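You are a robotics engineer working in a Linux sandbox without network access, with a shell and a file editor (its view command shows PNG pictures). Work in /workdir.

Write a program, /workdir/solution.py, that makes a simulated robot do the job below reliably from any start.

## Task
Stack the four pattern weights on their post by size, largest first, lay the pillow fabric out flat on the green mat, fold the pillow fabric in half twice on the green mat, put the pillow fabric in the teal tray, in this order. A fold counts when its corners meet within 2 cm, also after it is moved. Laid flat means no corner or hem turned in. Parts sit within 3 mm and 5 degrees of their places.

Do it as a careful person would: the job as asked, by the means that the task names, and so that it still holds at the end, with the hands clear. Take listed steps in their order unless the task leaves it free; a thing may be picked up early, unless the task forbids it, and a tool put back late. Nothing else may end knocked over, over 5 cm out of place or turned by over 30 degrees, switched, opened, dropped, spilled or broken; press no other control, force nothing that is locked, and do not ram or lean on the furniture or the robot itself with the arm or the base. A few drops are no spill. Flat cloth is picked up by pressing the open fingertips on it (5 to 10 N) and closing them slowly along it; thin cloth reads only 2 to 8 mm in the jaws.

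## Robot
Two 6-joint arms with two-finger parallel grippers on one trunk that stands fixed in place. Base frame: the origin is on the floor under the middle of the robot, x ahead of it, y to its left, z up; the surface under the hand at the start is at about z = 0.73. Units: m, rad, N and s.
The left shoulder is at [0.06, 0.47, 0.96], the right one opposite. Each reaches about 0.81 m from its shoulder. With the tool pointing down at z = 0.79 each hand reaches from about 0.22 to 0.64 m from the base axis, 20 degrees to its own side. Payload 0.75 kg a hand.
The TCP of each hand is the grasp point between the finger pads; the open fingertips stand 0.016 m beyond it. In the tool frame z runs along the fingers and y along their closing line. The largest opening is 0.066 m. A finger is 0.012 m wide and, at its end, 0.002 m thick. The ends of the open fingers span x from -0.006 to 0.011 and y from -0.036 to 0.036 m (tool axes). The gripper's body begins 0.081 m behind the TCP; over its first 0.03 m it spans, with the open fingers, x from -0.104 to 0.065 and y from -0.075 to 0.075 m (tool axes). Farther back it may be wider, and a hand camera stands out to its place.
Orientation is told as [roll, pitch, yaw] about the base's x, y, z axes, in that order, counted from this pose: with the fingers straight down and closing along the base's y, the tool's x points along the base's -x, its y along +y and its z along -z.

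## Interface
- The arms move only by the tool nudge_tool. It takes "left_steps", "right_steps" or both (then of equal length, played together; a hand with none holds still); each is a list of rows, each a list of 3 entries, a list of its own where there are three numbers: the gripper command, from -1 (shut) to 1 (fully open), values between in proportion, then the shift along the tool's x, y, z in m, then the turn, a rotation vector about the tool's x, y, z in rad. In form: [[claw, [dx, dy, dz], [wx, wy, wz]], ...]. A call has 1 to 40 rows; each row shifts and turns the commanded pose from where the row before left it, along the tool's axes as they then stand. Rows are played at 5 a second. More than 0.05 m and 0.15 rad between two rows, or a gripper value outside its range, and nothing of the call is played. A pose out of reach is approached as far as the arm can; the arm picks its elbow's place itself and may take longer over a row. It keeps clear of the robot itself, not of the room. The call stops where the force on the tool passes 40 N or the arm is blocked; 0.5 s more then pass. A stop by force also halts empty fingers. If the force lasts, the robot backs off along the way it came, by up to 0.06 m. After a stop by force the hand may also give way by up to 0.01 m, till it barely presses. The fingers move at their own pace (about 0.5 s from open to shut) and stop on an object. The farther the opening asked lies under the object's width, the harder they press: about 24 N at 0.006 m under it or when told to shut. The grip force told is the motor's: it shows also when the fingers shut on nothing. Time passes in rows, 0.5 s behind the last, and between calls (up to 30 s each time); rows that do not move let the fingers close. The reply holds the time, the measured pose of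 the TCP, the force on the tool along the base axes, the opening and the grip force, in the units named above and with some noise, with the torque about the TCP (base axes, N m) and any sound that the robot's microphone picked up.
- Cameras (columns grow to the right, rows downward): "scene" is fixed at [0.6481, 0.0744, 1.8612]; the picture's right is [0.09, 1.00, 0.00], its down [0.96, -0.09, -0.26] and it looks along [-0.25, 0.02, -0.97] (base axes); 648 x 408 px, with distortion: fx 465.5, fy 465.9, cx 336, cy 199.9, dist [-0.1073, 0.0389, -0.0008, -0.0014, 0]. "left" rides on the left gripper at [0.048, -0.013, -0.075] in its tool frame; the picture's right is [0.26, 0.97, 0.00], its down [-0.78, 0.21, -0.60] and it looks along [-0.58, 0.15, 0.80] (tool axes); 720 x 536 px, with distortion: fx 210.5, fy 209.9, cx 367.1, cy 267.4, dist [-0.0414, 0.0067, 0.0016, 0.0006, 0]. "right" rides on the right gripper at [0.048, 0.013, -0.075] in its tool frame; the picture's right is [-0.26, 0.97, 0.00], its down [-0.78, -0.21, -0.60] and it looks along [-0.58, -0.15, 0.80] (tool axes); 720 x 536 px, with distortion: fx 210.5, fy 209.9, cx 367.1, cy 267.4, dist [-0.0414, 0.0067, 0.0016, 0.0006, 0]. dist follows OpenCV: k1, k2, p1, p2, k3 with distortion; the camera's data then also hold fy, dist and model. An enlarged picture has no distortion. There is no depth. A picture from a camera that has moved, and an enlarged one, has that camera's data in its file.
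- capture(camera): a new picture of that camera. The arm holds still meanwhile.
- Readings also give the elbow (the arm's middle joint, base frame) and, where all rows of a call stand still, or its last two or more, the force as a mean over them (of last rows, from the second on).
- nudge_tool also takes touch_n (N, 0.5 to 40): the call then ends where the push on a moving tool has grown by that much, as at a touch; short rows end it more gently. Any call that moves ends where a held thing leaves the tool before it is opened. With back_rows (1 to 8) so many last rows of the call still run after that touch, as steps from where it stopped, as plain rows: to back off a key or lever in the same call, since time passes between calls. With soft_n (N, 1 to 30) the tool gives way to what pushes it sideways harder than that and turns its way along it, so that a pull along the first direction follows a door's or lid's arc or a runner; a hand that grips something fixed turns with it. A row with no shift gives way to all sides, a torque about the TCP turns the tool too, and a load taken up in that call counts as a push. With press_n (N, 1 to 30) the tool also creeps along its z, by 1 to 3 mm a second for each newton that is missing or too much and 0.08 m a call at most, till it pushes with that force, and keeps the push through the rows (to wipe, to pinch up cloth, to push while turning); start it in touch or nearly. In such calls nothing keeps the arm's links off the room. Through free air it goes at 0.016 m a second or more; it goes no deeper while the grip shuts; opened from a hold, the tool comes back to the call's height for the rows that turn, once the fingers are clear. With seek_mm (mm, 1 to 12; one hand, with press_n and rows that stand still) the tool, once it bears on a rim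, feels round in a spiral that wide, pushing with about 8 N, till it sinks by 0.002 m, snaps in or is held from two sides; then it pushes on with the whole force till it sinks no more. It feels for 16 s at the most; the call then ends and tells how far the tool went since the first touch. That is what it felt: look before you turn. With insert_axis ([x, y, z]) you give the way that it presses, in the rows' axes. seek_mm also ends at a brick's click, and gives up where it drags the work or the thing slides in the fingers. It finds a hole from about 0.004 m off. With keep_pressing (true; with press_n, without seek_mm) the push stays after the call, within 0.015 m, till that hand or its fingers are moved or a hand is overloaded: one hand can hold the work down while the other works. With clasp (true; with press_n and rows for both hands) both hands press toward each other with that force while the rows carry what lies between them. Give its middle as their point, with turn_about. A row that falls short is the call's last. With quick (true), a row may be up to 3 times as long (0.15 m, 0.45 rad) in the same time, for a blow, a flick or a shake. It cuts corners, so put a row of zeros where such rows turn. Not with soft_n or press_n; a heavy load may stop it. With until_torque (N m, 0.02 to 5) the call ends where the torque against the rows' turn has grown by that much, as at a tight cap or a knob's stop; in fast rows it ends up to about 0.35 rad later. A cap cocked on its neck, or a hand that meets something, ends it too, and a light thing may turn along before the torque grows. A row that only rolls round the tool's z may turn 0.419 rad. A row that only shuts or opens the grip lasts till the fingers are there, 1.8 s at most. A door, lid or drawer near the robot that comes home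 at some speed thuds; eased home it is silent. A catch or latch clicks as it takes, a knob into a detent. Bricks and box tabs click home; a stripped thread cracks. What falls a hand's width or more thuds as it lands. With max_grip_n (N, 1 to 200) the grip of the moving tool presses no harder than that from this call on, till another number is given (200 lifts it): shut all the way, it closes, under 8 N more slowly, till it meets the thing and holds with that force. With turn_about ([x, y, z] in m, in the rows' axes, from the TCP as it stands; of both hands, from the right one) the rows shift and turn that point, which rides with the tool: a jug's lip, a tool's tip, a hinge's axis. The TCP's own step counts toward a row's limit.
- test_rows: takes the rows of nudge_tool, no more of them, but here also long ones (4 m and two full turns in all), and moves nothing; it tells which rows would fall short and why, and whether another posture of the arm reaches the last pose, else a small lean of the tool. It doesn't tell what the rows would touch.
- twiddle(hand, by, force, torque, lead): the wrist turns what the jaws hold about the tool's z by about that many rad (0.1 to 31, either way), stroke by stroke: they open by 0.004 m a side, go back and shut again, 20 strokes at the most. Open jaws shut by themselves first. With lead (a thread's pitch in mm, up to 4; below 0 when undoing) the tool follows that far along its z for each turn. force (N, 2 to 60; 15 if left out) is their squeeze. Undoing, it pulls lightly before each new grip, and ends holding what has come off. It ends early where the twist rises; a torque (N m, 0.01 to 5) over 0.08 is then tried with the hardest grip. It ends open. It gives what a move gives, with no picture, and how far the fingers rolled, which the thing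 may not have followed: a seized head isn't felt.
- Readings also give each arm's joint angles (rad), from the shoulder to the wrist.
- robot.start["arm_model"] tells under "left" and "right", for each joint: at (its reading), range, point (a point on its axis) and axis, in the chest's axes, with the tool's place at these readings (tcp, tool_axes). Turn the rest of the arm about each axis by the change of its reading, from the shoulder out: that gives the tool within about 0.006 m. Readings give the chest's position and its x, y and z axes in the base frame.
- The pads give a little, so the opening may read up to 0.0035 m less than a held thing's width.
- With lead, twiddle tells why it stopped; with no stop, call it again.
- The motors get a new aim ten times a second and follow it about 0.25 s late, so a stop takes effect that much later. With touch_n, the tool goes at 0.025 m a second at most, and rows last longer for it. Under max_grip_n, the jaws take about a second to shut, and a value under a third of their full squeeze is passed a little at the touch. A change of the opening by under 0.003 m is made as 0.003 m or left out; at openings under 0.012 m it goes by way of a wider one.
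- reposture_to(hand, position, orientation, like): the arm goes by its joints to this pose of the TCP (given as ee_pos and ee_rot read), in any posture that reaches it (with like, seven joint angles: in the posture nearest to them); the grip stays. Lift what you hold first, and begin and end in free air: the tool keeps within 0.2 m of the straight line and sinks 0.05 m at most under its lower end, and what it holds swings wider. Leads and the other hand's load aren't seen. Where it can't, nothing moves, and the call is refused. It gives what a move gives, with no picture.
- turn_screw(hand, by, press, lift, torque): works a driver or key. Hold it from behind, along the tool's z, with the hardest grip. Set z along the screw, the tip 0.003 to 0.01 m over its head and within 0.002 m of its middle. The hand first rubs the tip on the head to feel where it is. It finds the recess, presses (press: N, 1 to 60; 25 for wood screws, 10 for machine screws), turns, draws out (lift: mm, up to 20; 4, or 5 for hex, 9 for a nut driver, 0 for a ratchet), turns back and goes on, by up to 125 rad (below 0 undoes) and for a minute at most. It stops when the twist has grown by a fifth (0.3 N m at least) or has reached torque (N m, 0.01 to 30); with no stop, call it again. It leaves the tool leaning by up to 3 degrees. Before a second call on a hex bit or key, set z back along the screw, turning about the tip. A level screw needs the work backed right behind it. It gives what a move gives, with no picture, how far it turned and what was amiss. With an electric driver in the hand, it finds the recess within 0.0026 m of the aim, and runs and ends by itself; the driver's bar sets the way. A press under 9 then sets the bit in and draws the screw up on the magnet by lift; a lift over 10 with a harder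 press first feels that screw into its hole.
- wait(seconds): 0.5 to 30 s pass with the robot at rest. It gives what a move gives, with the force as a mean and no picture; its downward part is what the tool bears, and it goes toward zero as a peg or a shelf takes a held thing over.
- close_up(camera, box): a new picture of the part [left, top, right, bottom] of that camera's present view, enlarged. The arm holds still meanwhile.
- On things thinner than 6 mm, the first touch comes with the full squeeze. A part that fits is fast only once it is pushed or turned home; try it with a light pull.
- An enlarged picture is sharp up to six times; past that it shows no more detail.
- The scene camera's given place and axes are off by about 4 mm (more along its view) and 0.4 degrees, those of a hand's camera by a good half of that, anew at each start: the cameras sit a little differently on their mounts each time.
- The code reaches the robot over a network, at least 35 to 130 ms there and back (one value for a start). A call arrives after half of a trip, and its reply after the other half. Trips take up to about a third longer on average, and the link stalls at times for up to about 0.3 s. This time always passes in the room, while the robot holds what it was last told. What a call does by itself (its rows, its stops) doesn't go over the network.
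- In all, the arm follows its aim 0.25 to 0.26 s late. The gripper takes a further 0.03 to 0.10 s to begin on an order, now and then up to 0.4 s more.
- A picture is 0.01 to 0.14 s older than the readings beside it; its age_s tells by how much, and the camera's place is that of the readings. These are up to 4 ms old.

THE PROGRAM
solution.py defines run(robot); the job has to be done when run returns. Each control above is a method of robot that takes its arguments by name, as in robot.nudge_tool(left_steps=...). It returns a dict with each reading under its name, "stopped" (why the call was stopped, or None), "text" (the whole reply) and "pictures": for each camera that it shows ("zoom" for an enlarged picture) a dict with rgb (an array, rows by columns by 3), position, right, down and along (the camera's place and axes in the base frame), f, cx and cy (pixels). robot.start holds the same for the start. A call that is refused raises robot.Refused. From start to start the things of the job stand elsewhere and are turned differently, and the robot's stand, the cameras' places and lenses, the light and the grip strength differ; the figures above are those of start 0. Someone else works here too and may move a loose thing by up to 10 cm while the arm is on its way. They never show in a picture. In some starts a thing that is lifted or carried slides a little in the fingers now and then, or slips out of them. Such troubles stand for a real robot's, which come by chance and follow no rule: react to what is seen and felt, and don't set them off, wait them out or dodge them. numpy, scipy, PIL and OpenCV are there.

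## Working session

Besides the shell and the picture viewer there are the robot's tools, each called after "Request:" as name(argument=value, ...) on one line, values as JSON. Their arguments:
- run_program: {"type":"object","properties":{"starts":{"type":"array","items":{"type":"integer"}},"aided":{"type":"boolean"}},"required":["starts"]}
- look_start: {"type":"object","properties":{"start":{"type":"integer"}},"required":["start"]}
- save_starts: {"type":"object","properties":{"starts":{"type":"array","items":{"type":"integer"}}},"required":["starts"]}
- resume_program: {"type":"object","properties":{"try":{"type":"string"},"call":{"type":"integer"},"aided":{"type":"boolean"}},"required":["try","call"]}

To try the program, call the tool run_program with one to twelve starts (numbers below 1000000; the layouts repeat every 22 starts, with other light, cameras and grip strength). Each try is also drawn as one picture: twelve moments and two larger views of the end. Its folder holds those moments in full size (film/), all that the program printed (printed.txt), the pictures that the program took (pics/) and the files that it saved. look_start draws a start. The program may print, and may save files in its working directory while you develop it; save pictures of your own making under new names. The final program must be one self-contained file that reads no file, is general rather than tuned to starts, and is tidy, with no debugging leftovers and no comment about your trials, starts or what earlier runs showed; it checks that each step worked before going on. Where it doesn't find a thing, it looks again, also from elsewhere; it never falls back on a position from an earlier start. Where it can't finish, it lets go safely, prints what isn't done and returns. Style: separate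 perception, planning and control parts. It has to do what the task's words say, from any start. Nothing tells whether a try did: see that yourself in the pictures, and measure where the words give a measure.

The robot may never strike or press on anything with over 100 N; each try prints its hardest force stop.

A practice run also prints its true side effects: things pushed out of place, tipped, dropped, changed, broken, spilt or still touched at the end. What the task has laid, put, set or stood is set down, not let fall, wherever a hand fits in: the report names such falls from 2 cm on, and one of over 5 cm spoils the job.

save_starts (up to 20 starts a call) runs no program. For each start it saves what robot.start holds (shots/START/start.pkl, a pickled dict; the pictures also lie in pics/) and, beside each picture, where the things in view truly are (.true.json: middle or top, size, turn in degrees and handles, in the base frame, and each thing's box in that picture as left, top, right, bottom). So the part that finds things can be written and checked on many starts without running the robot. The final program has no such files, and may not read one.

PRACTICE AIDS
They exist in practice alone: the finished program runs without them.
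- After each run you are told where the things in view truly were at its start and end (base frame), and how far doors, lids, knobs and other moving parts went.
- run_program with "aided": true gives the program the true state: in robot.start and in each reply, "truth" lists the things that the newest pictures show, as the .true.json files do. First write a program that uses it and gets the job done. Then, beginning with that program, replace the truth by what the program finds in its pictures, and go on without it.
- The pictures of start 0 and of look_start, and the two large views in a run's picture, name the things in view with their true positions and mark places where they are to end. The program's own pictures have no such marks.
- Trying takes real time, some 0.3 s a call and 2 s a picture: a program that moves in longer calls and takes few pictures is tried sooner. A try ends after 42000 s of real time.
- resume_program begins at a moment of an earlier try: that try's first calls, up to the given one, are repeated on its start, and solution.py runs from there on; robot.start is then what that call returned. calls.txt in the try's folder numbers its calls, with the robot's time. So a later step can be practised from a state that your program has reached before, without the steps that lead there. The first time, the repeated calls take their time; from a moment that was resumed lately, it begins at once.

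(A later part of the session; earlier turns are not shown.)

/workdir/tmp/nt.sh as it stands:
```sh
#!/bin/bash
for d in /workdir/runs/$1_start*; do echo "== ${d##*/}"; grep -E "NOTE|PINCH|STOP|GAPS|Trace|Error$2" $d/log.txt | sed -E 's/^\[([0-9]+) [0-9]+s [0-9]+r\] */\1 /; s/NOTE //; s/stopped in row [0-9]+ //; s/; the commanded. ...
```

```bash
cd /workdir; cat src/75_fabric.py; cat e55.py; cat e58.py | head -40; cat e62.py
```

```text
def look_at_fabric(rig, table):
    """The fabric's silhouette, from an enlarged picture of wherever it lies."""
    for _ in range(3):
        extent = fabric_extent(rig.scene_view())
        if extent is not None:
            top = TopView(rig.scene_view(above(extent.grown(0.05).corners)), extent.middle,
                          length(extent.size) / 2 + 0.05, 0.001, table.floor_at(extent.middle) + 0.003)
            for patch in fabric_patches(top):
                fab(); log('   seen', round(top.area(patch), 4), Silhouette(top, patch).box)  #dev
                return Silhouette(top, patch)
    raise Mishap("the fabric is not to be seen")


def look_afresh(rig, table):
    """Take the hands out of the way and see how everything stands; tells the fabric's silhouette."""
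    park(rig)
    survey(rig, table)
    return look_at_fabric(rig, table)


def take_tip(rig, table, hand, tip, bite, later):
    """Pinch a tip of the fabric after a close look at it; its middle line is to run in another direction later.

    Tells the grip."""
    arm, swing = rig.arms[hand], wrapped(bearing(later) - bearing(tip.inward))
    pose, cost = plan_bite(arm, table, tip, bite, swing)
    if cost > 10:
        raise Mishap("a tip of the fabric is out of reach")
    if not travel(rig, {hand: pose}, bite.opening):
        raise Mishap("a hand was stopped on its way")
    if table.vessel_at(tip.place) == "basket":
        return gather(rig, hand, pose)
    tip, _ = tip_near(rig.hand_view(hand), tip)
    closer, cost = plan_bite(arm, table, tip, bite, swing)
    log('closer', (1000 * (closer.point - pose.point)).round(), round(cost, 2))  #dev
    return grip_on(tip, pinch(rig, hand, closer if cost < 10 else pose))


def span_of(rig):
    return float(length(rig.goal("left").point - rig.goal("right").point))


def hang_from(rig, hand, place):
    """Lift the fabric clear of everything by one hand, and bring it over a place."""
    arm, start = rig.arms[hand], rig.goal(hand)
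    rig.move({hand: [reaching(arm, np.maximum(start.point, above(start.point, 0.15)), facing_of(start)),
                     reaching(arm, above(arm.within(start.point, 0.58), 0.56)),
                     reaching(arm, above(arm.within(place, 0.7), 0.55))]}, speed=0.24, rest=2)


def trail(rig, hand, stations):
    """Trail the fabric from the other hand's side across the mat; stations tell the way gone and the height."""
    hang_from(rig, hand, np.array([0.42, -0.15 * SIDE[hand]]))
    first = rig.goal(hand).point[:2]
    rig.move({hand: [reaching(rig.arms[hand], above(first + (0.0, SIDE[hand] * way), height)) for way, height in stations]})


def set_down(rig, table):
    """Lay whatever fabric the hands hold on the mat, and let go of it."""
    hands = [hand for hand in HANDS if rig.jaws[hand] <= FABRIC_GRIP]
    if len(hands) == 2:
        stations = [held_across(table.mat, -0.05, np.clip(span_of(rig), 0.22, 0.34), height) for height in (0.2, 0.02)]
        rig.move(plan_carry(rig.arms, table, {hand: facing_of(rig.goal(hand)) for hand in HANDS}, stations))
    elif hands:
        park(rig, [OTHER[hands[0]]])
        trail(rig, hands[0], [(0.0, 0.42), (0.3, 0.1), (0.32, 0.02)])
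    if hands:
        let_go(rig, hands, 0.05)


def hold_out(rig, table, spot, grips, way, stations):
    """Carry the held edge of the fabric through stations, as it is to be laid down going ahead (1) or back (-1)."""
    ahead, across = spot.axes.T
    facings = {hand: heading(bearing(-way * ahead - SIDE[hand] * across) + grips[hand].skew) for hand in HANDS}
    carry(rig, table, facings, [held_across(spot, *station) for station in stations], 0.15, rest=2)
    fab()  #dev


def sight_hanging_tip(rig, hand, twist):
    """Turn the hanging fabric, bring its lowest tip to the height of a level hand, and find it; None if it is gone."""
    arm, holder = rig.arms[hand], rig.arms[OTHER[hand]]
    top = rig.goal(OTHER[hand]).point
    region = Rectangle(top[:2], np.full(2, 0.22), bearing(arm.outward(top)))
    rig.move({hand: side_pose(arm, above(top, 0.28), 0.2)}, jaws={hand: FULL_OPENING})
    tip = hanging_tip([rig.hand_view(hand)], region._replace(size=region.size * [0, 1]), (0.01, 0.42))
    if tip is None:
        return None
    rise = min(TABLE_Z + 0.15 - tip.point[2], TABLE_Z + 0.63 - top[2])
    height = tip.point[2] + rise - TABLE_Z
    facing = heading(bearing(holder.outward(top)) + twist)
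    rig.move({OTHER[hand]: reaching(holder, top + rise * UP, facing)}, rest=2)
    views = []
    for aside in (-0.13, 0.22, 0.03):
        rig.move({hand: side_pose(arm, above(top, height + 0.05), 0.15, SIDE[hand] * aside)}, rest=1)
        views.append(rig.hand_view(hand, np.concatenate([above(region.grown(-0.03).corners, height + way)
                                                         for way in (-0.05, 0.04)])))
    return hanging_tip(views, region, (max(height - 0.06, 0.08), height + 0.05))


def take_hanging_corner(rig, hand):
    """Take the lowest corner of the fabric that hangs from the other hand, once it is turned edgeways
    to the jaws. Tells the way from grip to grip."""
    arm, holder, twist = rig.arms[hand], OTHER[hand], 0.0
    clear = side_pose(arm, above(rig.goal(holder).point, 0.28), 0.2)
    rig.swing(hand, clear)
    for tolerance in (0.55, 0.55, 0.7, 0.9, 1.6, 1.6):
        tip = sight_hanging_tip(rig, hand, twist)
        log('NOTE tip', tip_error(rig, hand, tip and tip.point))  #dev
        if tip is None:
            break
        askew = wrapped(2 * (tip.plane - bearing(arm.outward(tip.point)))) / 2
        log('NOTE', round(np.degrees(askew)))  #dev
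        twist = wrapped(2 * (twist - askew)) / 2 if abs(twist - askew) > 2.2 else twist - askew
        if abs(askew) > tolerance:
            continue
        grip = tip.point + HANGING_GRIP.offset[0] * UP
        rig.move({hand: [side_pose(arm, grip, back) for back in (0.09, 0.03)]})
        rig.hand_view(hand)  #dev
        rig.steer(hand, side_pose(arm, grip, -0.016))
        rig.set_jaws({hand: AIR_GRIP}, rows=3)
        log('PINCHED', hand, rig.opening(hand))  #dev
        if rig.opening(hand) > AIR_GRIP + 0.0003:
            chord, grip = span_of(rig), grip + 0.05 * UP
            aslant = grip + (chord - 0.04) * unit([0, SIDE[holder], 1])
            rig.move({hand: side_pose(arm, grip), holder: reaching(rig.arms[holder], aslant, facing_of(rig.goal(holder)))})
            rig.swing(hand, side_pose(arm, grip + 0.02 * UP, lean=0.4))
            return chord
        rig.set_jaws({hand: FULL_OPENING})
        rig.move({hand: side_pose(arm, grip, 0.12)})
    rig.swing(hand, side_pose(arm, clear.point, lean=0.3))
    raise Mishap("no corner of the fabric hangs free")


def trail_next_corner(rig, table, spot, hand, chord):
    """Trail the fabric away from the robot, and let go with the hand that has no corner.

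    Tells the corner for that hand to take, or None."""
    keeper, span = OTHER[hand], np.clip(chord - 0.012, 0.24, 0.44)
    grips = {keeper: HANGING_GRIP, hand: Grip(None, bearing(facing_of(rig.goal(hand))) + SIDE[hand] * np.pi / 2)}
    lane = Rectangle(np.array([0.3, spot.middle[1] / 2]), None, 0.0)
    hold_out(rig, table, lane, grips, 0, [(0.12, span - 0.01, 0.4), (0.0, span, 0.4)])
    hold_out(rig, table, lane, grips, 0, [(0.0, span, 0.37), (0.31, span, 0.09)])
    loosed = above(rig.goal(hand).point, 0.04)
    carry(rig, table, {hand: facing_of(rig.goal(hand))}, [{hand: loosed}])
    let_go(rig, [hand], 0.04)
    park(rig, [hand])
    return next_corner(rig.arms[hand], table, look_at_fabric(rig, table), hem_bite(hand, -1), rig.goal(keeper).point, loosed)


def unfurl(rig, table, spot, hand):
    """Open out the fabric that a hand holds by any point. The other hand takes the corner that hangs lowest,
    and the first one then takes the next corner. Till that gives them a long hem, they go on by turns."""
    for _ in range(4):
        if Spy.t > KEEP.get('limit', 1e9): raise StepFailed('time')  #dev
        hang_from(rig, hand, np.array([0.44, 0.03 * SIDE[hand]]))
        corner = trail_next_corner(rig, table, spot, hand, take_hanging_corner(rig, OTHER[hand]))
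        if corner is None:
            log('NOTE no corner', held_corners(rig))  #dev
            hand = OTHER[hand]
            continue
        log('NOTE', held_corners(rig), which_corner(corner))  #dev
        grip = take_tip(rig, table, hand, corner, hem_bite(hand, -1), np.array([1.0, -SIDE[hand]]))
        seen = lay_out(rig, table, spot, {hand: grip, OTHER[hand]: HANGING_GRIP}, -1, HEM_SPAN + 0.015)
        if seen.is_spread():
            return
        if seen.depth(rig.goal(hand).point) < -0.09:
            hand = OTHER[hand]
        let_go(rig, [OTHER[hand]], 0.04)
        park(rig, [OTHER[hand]])
    raise Mishap("the fabric shows no long hem")


def trail_out(rig, table, spot, grips, way, stations):
    """Hang the fabric up by the long hem in the hands and lower it through stations."""
    carry(rig, table, {hand: facing_of(rig.goal(hand)) for hand in HANDS},
          [{hand: above(rig.goal(hand).point, 0.14) for hand in HANDS}])
    hold_out(rig, table, spot, grips, way, [(0.0, stations[0][1] - 0.005, 0.38), stations[0]])
    hold_out(rig, table, spot, grips, way, stations[1:])


def lay_out(rig, table, spot, grips, way, span=HEM_SPAN):
    """Lay the fabric on its spot by the long hem in the hands, going ahead (1) or back (-1), and let go
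    if it has spread. Tells its silhouette before that."""
    trail_out(rig, table, spot, grips, way, [(way * (0.14 - short), span, height) for short, height in landing(0.3, 0.024)])
    seen = look_at_fabric(rig, table)
    log('NOTE dis', round(1000 * seen.disorder(-way)), *map(which_corner, seen.hem(-way).values()))  #dev
    if seen.is_spread():
        unpinch(rig, table, grips, hem_corners(*spot.corners[list(Silhouette.HEMS[way])], way))
    return seen


def take_hem(rig, table, spot, seen, way):
    """Take the far (1) or the near (-1) hem by both its ends; tells the grips."""
    ahead, across = spot.axes.T
    grips = {}
    for hand, corner in seen.hem(way).items():
        grips[hand] = take_tip(rig, table, hand, corner, hem_bite(hand, way), -way * ahead - SIDE[hand] * across)
        if len(grips) == 1:
            rig.move({hand: shifted(rig.goal(hand), -0.03 * SIDE[hand] * across)})
    log('grips', grips)  #dev
    return grips


def smooth(rig, table, seen):
    """Stretch slack lines and rub turned-in corners open, each once at most; tells the fabric's silhouette."""
    done = []
    while seen.is_spread():
        gaps(); log('NOTE', ''.join('xo'[int(o)] for o in seen.open_corners()), round(1000 * seen.deepest_dent()), round(1000 * table.mat.depth(seen.rim).min()))  #dev
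        opened = seen.open_corners()
        slack = [line for line in (*seen.HEMS.values(), *seen.DIAGONALS)
                 if line not in done and seen.shortfall(line) > 0.012 and opened[list(line)].all()]
        tucked = [index for index in range(4) if index not in done and not opened[index]]
        if seen.worst_shortfall() > 0.04 or opened.sum() < 2:
            break
        if tucked:
            done.append(tucked[0])
            plan = plan_rub(rig.arms, table, seen, tucked[0])
            log('NOTE rub', tucked[0], plan is not None)  #dev
            if plan:
                rub(rig, *plan)
        elif slack and opened.all():
            done.append(max(slack, key=seen.shortfall))
            log('NOTE stretch', *done[-1])  #dev
            stroke(rig, table, plan_stretch(seen, done[-1]))
        else:
            break
        seen = look_afresh(rig, table)
    return seen


def spread_out(rig, table, tried):
    """Get the fabric to lie flat on the mat, from whatever state it is in.

    Tells its silhouette, and which way it goes askew by itself."""
    way = 1
    for _ in range(8):
        seen = look_afresh(rig, table)
        skew = seen.skew()
        seen, spot = smooth(rig, table, seen), plan_spot(table)
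        if table.mat.depth(seen.rim).min() > -0.003 and seen.is_flat():
            return seen, skew
        if Spy.t > KEEP.get('limit', 1e9): raise StepFailed('time')  #dev
        if seen.is_spread():
            way = min((-1, 1), key=lambda option: seen.disorder(option) + 0.005 * (option == way))
            log('NOTE relay', way)  #dev
            if not lay_out(rig, table, spot, take_hem(rig, table, spot, seen, way), way).is_spread():
                raise Mishap("a corner has slipped out")
        else:
            hand, tip = plan_heap_grip(rig.arms, table, seen, tried)
            tried.append(tip.place)
            take_tip(rig, table, hand, tip, HEAP_BITE, tip.inward)
            unfurl(rig, table, spot, hand)
    raise Mishap("the fabric does not lie flat")


def look(rig,tag):
    rig.scene_view(above(np.array([[.45,0],[.46,.01]]))); C=TC3(); D=length(C[:,None]-C[None])
    if D.max()>200:
        j=np.argsort(D[0])[1]; k,l=[i for i in (1,2,3) if i!=j]; log('NOTE',tag,f'0-{j}',ss(C[0]-C[j]),f'{k}-{l}',ss(C[k]-C[l]),'z%d'%(C[:,2].min()-730))
    else: cg(tag)
def main(robot):
    rig,table=resumed(robot); P.update(V.get('P',{})); log('NOTE',str(V).replace("'",'').replace(' ','')); seen=look_at_fabric(rig,table); gaps(); log('NOTE',ss(TC3()[:,:2]))
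    ends=np.array([c.place for c in seen.corners()])[np.array([(2,3),(0,1)])].mean(1)
    grips={h:plan_crease(rig.arms[h],table,seen,ends[::int(SIDE[h])],SINGLE_PLEAT,Hold(V.get('in',0.03),0.0,0.0)) for h in HANDS}
    F1=Fold(SINGLE_PLEAT,np.array([0.155,0.435])); way=V.get('way',-1); goal=Rectangle(np.array([0.33 if way<0 else 0.5,V.get('y',0.02)]),None,0.0)
    travel(rig,grips,PLEAT_WIDTH); grips=take_pleats(rig,centre_on_crease(rig,grips),SINGLE_PLEAT,np.zeros(2))
    up,down=plan_trail(grips,F1,goal,way); rig.move(up,speed=0.12,rest=2); look(rig,'up')
    rig.move(down,speed=0.12,rest=2); look(rig,'down')
    unscoop(rig,HANDS,way*goal.axes[:,0],0.03); seen=look_afresh(rig,table); look(rig,'F1'); log('NOTE at',Spy.n)
    second(rig,table,seen)
def second(rig,table,seen):
    h='left'; ahead=seen.box.axes[:,0]
    pose,cost=plan_pinch(rig.arms[h],table,seen.box.place((V.get('dx',0.),0)),ahead,FULL_OPENING,0.0); log('NOTE cost',round(cost,2),pose.axes[:,2].round(2))
    grips={h:pose}; travel(rig,grips,FULL_OPENING); grips=take_pleats(rig,centre_on_crease(rig,grips),DOUBLE_PLEAT,0.004*ahead); g=grips[h]
    rig.move({h:raised(g,0.24)},speed=0.12,rest=3); look(rig,'up'); rig.hand_view('right')
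    drop,drag=0.2,0.1; end=np.array([g.point[0],0.21])
    rig.move({h:[Pose(above(end-[0,s],z),g.axes) for s,z in ((drop+drag,0.24),(drop+drag,drop),(drop+drag-0.07,drop-0.02),(drag+0.02,0.08),(drag-0.03,0.02),(0,0.008))]},speed=0.12,rest=2); look(rig,'down')
    unscoop(rig,[h],np.array([0,1.]),0.03); look_afresh(rig,table); look(rig,'F2')
def shot(rig,tag,pic=True):
    t=rig.tip('right'); v=rig.hand_view('right') if pic else rig.scene_view(); C=TC3(); mv=KEEP['mv']; st=KEEP['st']; o=1000*np.r_[KEEP['off'][:2],-.73]
    log('NOTE',tag,'mv',ss(C[mv[0]]+o),ss(C[mv[1]]-C[mv[0]]),'st',ss(C[st[0]]+o),ss(C[st[1]]-C[st[0]]),'o%.1f'%(1000*rig.opening('right')))
def first(rig,table):
    seen=look_at_fabric(rig,table); gaps()
    ends=np.array([c.place for c in seen.corners()])[np.array([(2,3),(0,1)])].mean(1)
    grips={h:plan_crease(rig.arms[h],table,seen,ends[::int(SIDE[h])],SINGLE_PLEAT,Hold(V.get('in',0.022),0.0,0.0)) for h in HANDS}
    F1=Fold(SINGLE_PLEAT,np.array([0.155,0.435])); goal=Rectangle(np.array(V.get('at',[0.495,-0.035])),None,V.get('yaw',0.12))
    travel(rig,grips,PLEAT_WIDTH); grips=take_pleats(rig,centre_on_crease(rig,grips),SINGLE_PLEAT,np.zeros(2))
    up,down=plan_trail(grips,F1,goal,1); rig.move(up,speed=0.12,rest=2); rig.move(down,speed=0.12,rest=2)
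    unscoop(rig,['right'],goal.axes[:,0],0.03); rig.scene_view(); C=TC3(); k=np.argsort(-C[:,1]); KEEP.update(mv=sorted(k[:2]),st=sorted(k[2:]),goal=tuple(goal))
    shot(rig,'F1',False); log('NOTE at',Spy.n)
def jaw_pose(lower,yaw,lean,opening,side=1):
    d=heading(yaw); axes=hand_axes(side*leftward(d),lean,d); n=axes[:,1]*np.sign(axes[2,1])
    return Pose(lower+opening/2*n,axes)
def main(robot):
    rig,table=resumed(robot); log('NOTE',str(V).replace("'",'').replace(' ',''))
    if 'goal' not in KEEP: first(rig,table)
    goal=Rectangle(*KEEP['goal']); u,e=goal.axes.T; pair=TC()[KEEP['mv']].mean(0); A=rig.goal('left'); yaw=goal.yaw+V.get('phi',0.6); d=heading(yaw); lean=V.get('lean',0.9)
    spot=pair+V.get('deep',0.018)*u-V.get('inset',0.016)*e
    B=lambda back,z,o=0.066: jaw_pose(above(spot-back*d,z),yaw,lean,o)
    rig.move({'right':raised(rig.goal('right'),0.05)},jaws={'right':0.066}); rig.move({'right':B(0.06,0.06)},speed=0.15); rig.move({'right':B(0.045,0.004)},speed=0.1,rest=1); where(rig); shot(rig,'ready')
    for du,de,z in V['lifts']:
        rig.move({'left':Pose(above(A.point[:2]+du*u+de*e,z),A.axes)},speed=0.1,rest=2); shot(rig,f'A{du},{de},{z}')
    if V.get('stop')==1: return
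    rig.steer('right',B(0.006,0.002),0.05); where(rig,'right'); shot(rig,'in')
    rig.move({'left':Pose(above(A.point[:2]-0.012*u,0.03),A.axes),'right':Pose(rig.goal('right').point+np.r_[0.006*d,0],rig.goal('right').axes)},speed=0.06,rest=1); shot(rig,'low')
    g=rig.goal('right'); n=g.axes[:,1]*np.sign(g.axes[2,1]); rig.move({'right':Pose(g.point-0.028*n,g.axes)},speed=0.03,jaws={'right':0.0015},rest=3); shot(rig,'shut')
    rig.move({h:raised(rig.goal(h),0.04) for h in HANDS},speed=0.06,rest=1); shot(rig,'up'); log('NOTE at',Spy.n)
def shot(rig,tag,hs='',top=False):
    for h in HANDS:
        if h[0] in hs: rig.hand_view(h)
    if top: rig.scene_view(above(np.array([[.27,-.15],[.6,.15]])))
    C=TC3(); mv=KEEP['mv']; st=KEEP['st']; o=1000*np.r_[KEEP['off'][:2],-.73]
    log('NOTE',tag,'mv',ss(C[mv[0]]-C[st[0]]),ss(C[mv[1]]-C[mv[0]]),'st',ss(C[st[0]]+o),ss(C[st[1]]-C[st[0]]),'o%.1f,%.1f'%tuple(1000*rig.opening(h) for h in HANDS))
def main(robot):
    rig,table=resumed(robot); log('NOTE',str(V).replace("'",'').replace(' ',''))
    if 'u' not in KEEP:
        seen=look_at_fabric(rig,table); k=np.argsort(TC()[:,0]); KEEP.update(mv=sorted(k[:2]),st=sorted(k[2:])); shot(rig,'0')
        C=seen.hem(-1); F=seen.hem(1); u=unit(sum(F[h].place-C[h].place for h in HANDS)); KEEP['u']=u; a=leftward(u); w=V.get('w',0.054); out=V.get('out',0.006); tilt=V.get('tilt',0.05); lean=V.get('lean',0.5)
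        ph=min(HANDS,key=lambda h:length(C[h].place-TC()[KEEP['mv'][0]])); KEEP['ph']=ph; G={}
        for h in HANDS:
            inset=V.get('inset',(0.014,0.018))[h!=ph]; edge=seen.nearest(C[h].place-SIDE[h]*inset*a-0.005*u)
            axes=turn(-tilt*np.r_[a,0])@hand_axes(-SIDE[h]*a,lean)
            G[h]=Pose(above(edge+(w/2-out)*u,0.0035+0.004*np.sin(lean)),axes)
        travel(rig,G,w); press_down(rig,G,V.get('push',8.0)); shot(rig,'set','lr')
        rig.move({h:shifted(rig.goal(h),V.get('follow',1)*w/2*u) for h in HANDS},speed=0.016,jaws=dict.fromkeys(HANDS,FABRIC_GRIP)); P0={h:rig.tip(h).point[:2] for h in HANDS}
        AX={h:hand_axes(-SIDE[h]*a,lean) for h in HANDS}
        rig.move({h:Pose(above(P0[h],0.03),AX[h]) for h in HANDS},speed=0.06,rest=1); shot(rig,'U','lr'); log('NOTE at',Spy.n)
        if V.get('stop')==1: return
        mid=(P0['left']+P0['right'])/2; R={h:0.98*(P0[h]-mid) for h in HANDS}; back=V.get('x',0.28)-mid[0]
        rig.move({h:[Pose(above(mid+R[h]+d*u,z),AX[h]) for d,z in ((back,0.12),(back,0.19))] for h in HANDS},speed=0.1,rest=2); shot(rig,'up',ph[0],top=True)
        low=TC()[KEEP['st']].mean(0); end=low-SIDE[ph]*V.get('inset',(0.014,))[0]*a-V.get('short',0.05)*u-R[ph]; KEEP['end']={h:end+R[h] for h in HANDS}
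        rig.move({h:[Pose(above(end+R[h]-d*u,z),AX[h]) for d,z in ((0.07,0.15),(0.005,0.08),(0,0.04))] for h in HANDS},speed=0.08,rest=2); shot(rig,'down','lr',top=True); log('NOTE at',Spy.n)
    u=KEEP['u']; end=KEEP['end']
    for d,z,o in V.get('rel',[(0,0.025,0.002),(-0.014,0.025,0.03),(-0.032,0.025,0.066),(0.01,0.03,0.066)]):
        rig.move({h:Pose(above(end[h]+d*u,z),rig.goal(h).axes) for h in HANDS},speed=0.04,jaws=dict.fromkeys(HANDS,o)); shot(rig,f'{d},{z}','lr')
    lift_off(rig,HANDS); look_afresh(rig,table); shot(rig,'F2'); cg('END')
```

```bash
cd /workdir; grep -H "NOTE FLAT" runs/09[0-3]_*/log.txt runs/08[0-9]_*/log.txt | sed 's#runs/##; s#/log.txt##' | awk '{print $1,$2,$6}' | tr '\n' ';'; cat tmp/nt.sh; cat mk.py; cat tmp/hv.py
```

```text
093_start0:[371 469s 469;093_start1:[263 321s 321;093_start1:[614 829s 829;093_start10:[269 326s 326;093_start11:[372 460s 460;093_start2:[203 243s 243;093_start2:[516 698s 698;093_start3:[202 246s 246;093_start3:[263 329s 329;093_start3:[326 415s 415;093_start3:[399 511s 511;093_start4:[315 396s 396;093_start4:[572 755s 755;093_start5:[233 281s 281;093_start5:[308 384s 384;093_start6:[337 414s 414;093_start6:[416 513s 513;093_start6:[469 580s 580;093_start8:[226 272s 272;#!/bin/bash
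for d in /workdir/runs/$1_start*; do echo "== ${d##*/}"; grep -E "NOTE|PINCH|STOP|GAPS|Trace|Error$2" $d/log.txt | sed -E 's/^\[([0-9]+) [0-9]+s [0-9]+r\] */\1 /; s/NOTE //; s/stopped in row [0-9]+ //; s/; the commanded.*//; s/the held thing left the tool/LT/; s/PINCHED (.)[a-z]+ /P\1/' | cut -c1-150 | tr '\n' '|'; echo; done
#!/usr/bin/env python3
"""mk.py [experiment.py [run call]] : build solution.py"""
import sys, glob, pickle, base64, zlib, re
src=''.join(open(f).read() for f in sorted(glob.glob('/workdir/src/*.py')))
open('/workdir/core.py','w').write(src+'\ndef log(*a): pass\ndef off_truth(*a): pass\ndef top_error(*a): pass\n')
if len(sys.argv)==1:
    out=''.join(l for l in src.splitlines(True) if not l.rstrip().endswith('#dev')).rstrip()+'\n'
else:
    out=src.replace('def run(robot)','def real_run(robot)')+open('/workdir/dev.py').read()+''.join(open(f).read() for f in sys.argv[1].split(','))
    if len(sys.argv)>2:
        D=[]
        for arg in sys.argv[2:]:
            r,n=arg.split(':'); d=pickle.load(open(f'/workdir/runs/{r}/state.pkl','rb')); n=int(n)
            d['state']=d.pop('states')[n]; d['n']=n; d['name']=r; D.append(d)
        out+='\nSTATE=%r\n'%base64.b64encode(zlib.compress(pickle.dumps(D)))
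open('/workdir/solution.py','w').write(out); compile(out,'solution.py','exec')
import sys; sys.path.insert(0,'/workdir')
from ld import *
# hv.py NNN cols start:a-b,...  hand views (upright crop) and zoomed scene views, with true corners
ims=[];lab=[]; cols=int(sys.argv[2]); w=1920//cols; R=float(os.environ.get('R',0.13))
for a in sys.argv[3:]:
    *rr,s,ns=a.split(':'); sys.argv[1]=(rr or [sys.argv[1]])[0]; r=glob.glob(f'/workdir/runs/{sys.argv[1]}_start{s}')+glob.glob(f'/workdir/runs/{sys.argv[1]}_start{s}_*'); r=os.path.basename(r[0]); K=state(r)['keep']; V=views(r)
    for n in ns.split(','):
        a,b=map(int,(n.split('-')*2)[:2])
        for v in V:
            if not a<=v.n<=b or (not v.hand and v.focal[0]<560): continue
            f=v.truth.get('pillow fabric'); C=np.array(f['own_corners'])+K['off'] if f else []
            if v.hand:
                im=v.rgb.copy(); Q=[np.ravel(v.pixels(c)) for c in C]
                if np.any(v.distortion): im=im[40:340,170:570]; Q=[q-[170,40] for q in Q]
                Q=[(np.array(im.shape[1::-1])-1-q)*w/im.shape[1] for q in Q]; im=cv2.resize(im[::-1,::-1],(w,w*im.shape[0]//im.shape[1]),interpolation=cv2.INTER_CUBIC)
            else:
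                mid=hit_level(v.pose.point,v.rays(np.array([v.rgb.shape[1::-1]])/2))[0]; span=min(R*2,abs(v.pose.point[2]-.73)*v.rgb.shape[0]/2/v.focal[0]*1.15)
                t=TopView(v,mid,span,2*span/w); im=t.rgb[w//8:-w//8-1,:w].copy(); Q=[((hit_level(v.pose.point,(c-v.pose.point)[None])[0]-t.origin)/t.step)[::-1]-[0,w//8] for c in C]
            for k,(q,c) in enumerate(zip(Q,C)):
                q=tuple(int(x) for x in np.clip(q,-999,9999)); cv2.circle(im,q,2,(0,0,255),-1); cv2.putText(im,f'{k}',(q[0]+3,q[1]-2),0,0.45,(0,255,255),1,cv2.LINE_AA)
            ims.append(im); lab.append(f'{s}:{v.n} {(v.hand or " ")[0]}')
sheet(ims,cols,labels=lab)
```

```bash
cd /workdir; R=0.10 python3 tmp/hv.py 108 4 7:150-215 >/dev/null; python3 -c "
from PIL import Image; print(Image.open('tmp/a.png').size)"; bash tmp/nt.sh 108
```

```text
(1920, 1800)
== 108_start7
172 {}|174 0 mv [-434,-55,0] [7,0,2] st [673,-13,1] [10,-3,1] o6.1,5.3|177 STOP None|179 set mv [-434,-55,0] [8,0,2] st [673,-13,1] [9,-3,1] o54.1,54.5|183 U mv [-388,-33,15] [3,0,28] st [660,-19,1] [10,-3,1] o4.0,2.7|183 at 183|188 up mv [-297,-13,182] [2,-1,28] st [581,-37,1] [8,-4,1] o4.0,2.7|192 down mv [-44,-9,30] [2,-1,28] st [581,-37,1] [8,-4,1] o4.0,2.7|192 at 192|195 0,0.025 mv [-48,-12,10] [2,0,27] st [581,-37,1] [9,-4,2] o4.0,2.7|198 -0.014,0.025 mv [-59,-15,3] [-11,-3,24] st [581,-33,1] [9,-4,1] o29.8,29.6|201 -0.032,0.025 mv [-68,-21,3] [-1,-6,21] st [578,-23,1] [10,-2,1] o65.9,65.9|204 0.01,0.03 mv [-3,-16,14] [16,8,-13] st [579,-23,1] [9,-2,1] o65.9,65.9|209 F2 mv [-3,-16,14] [16,8,-13] st [579,-23,1] [9,-2,1] o65.9,65.9|209 END[22,[-8,-10,15],[-5,6,1],[4,4,2],[8,-2,2]]|
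```

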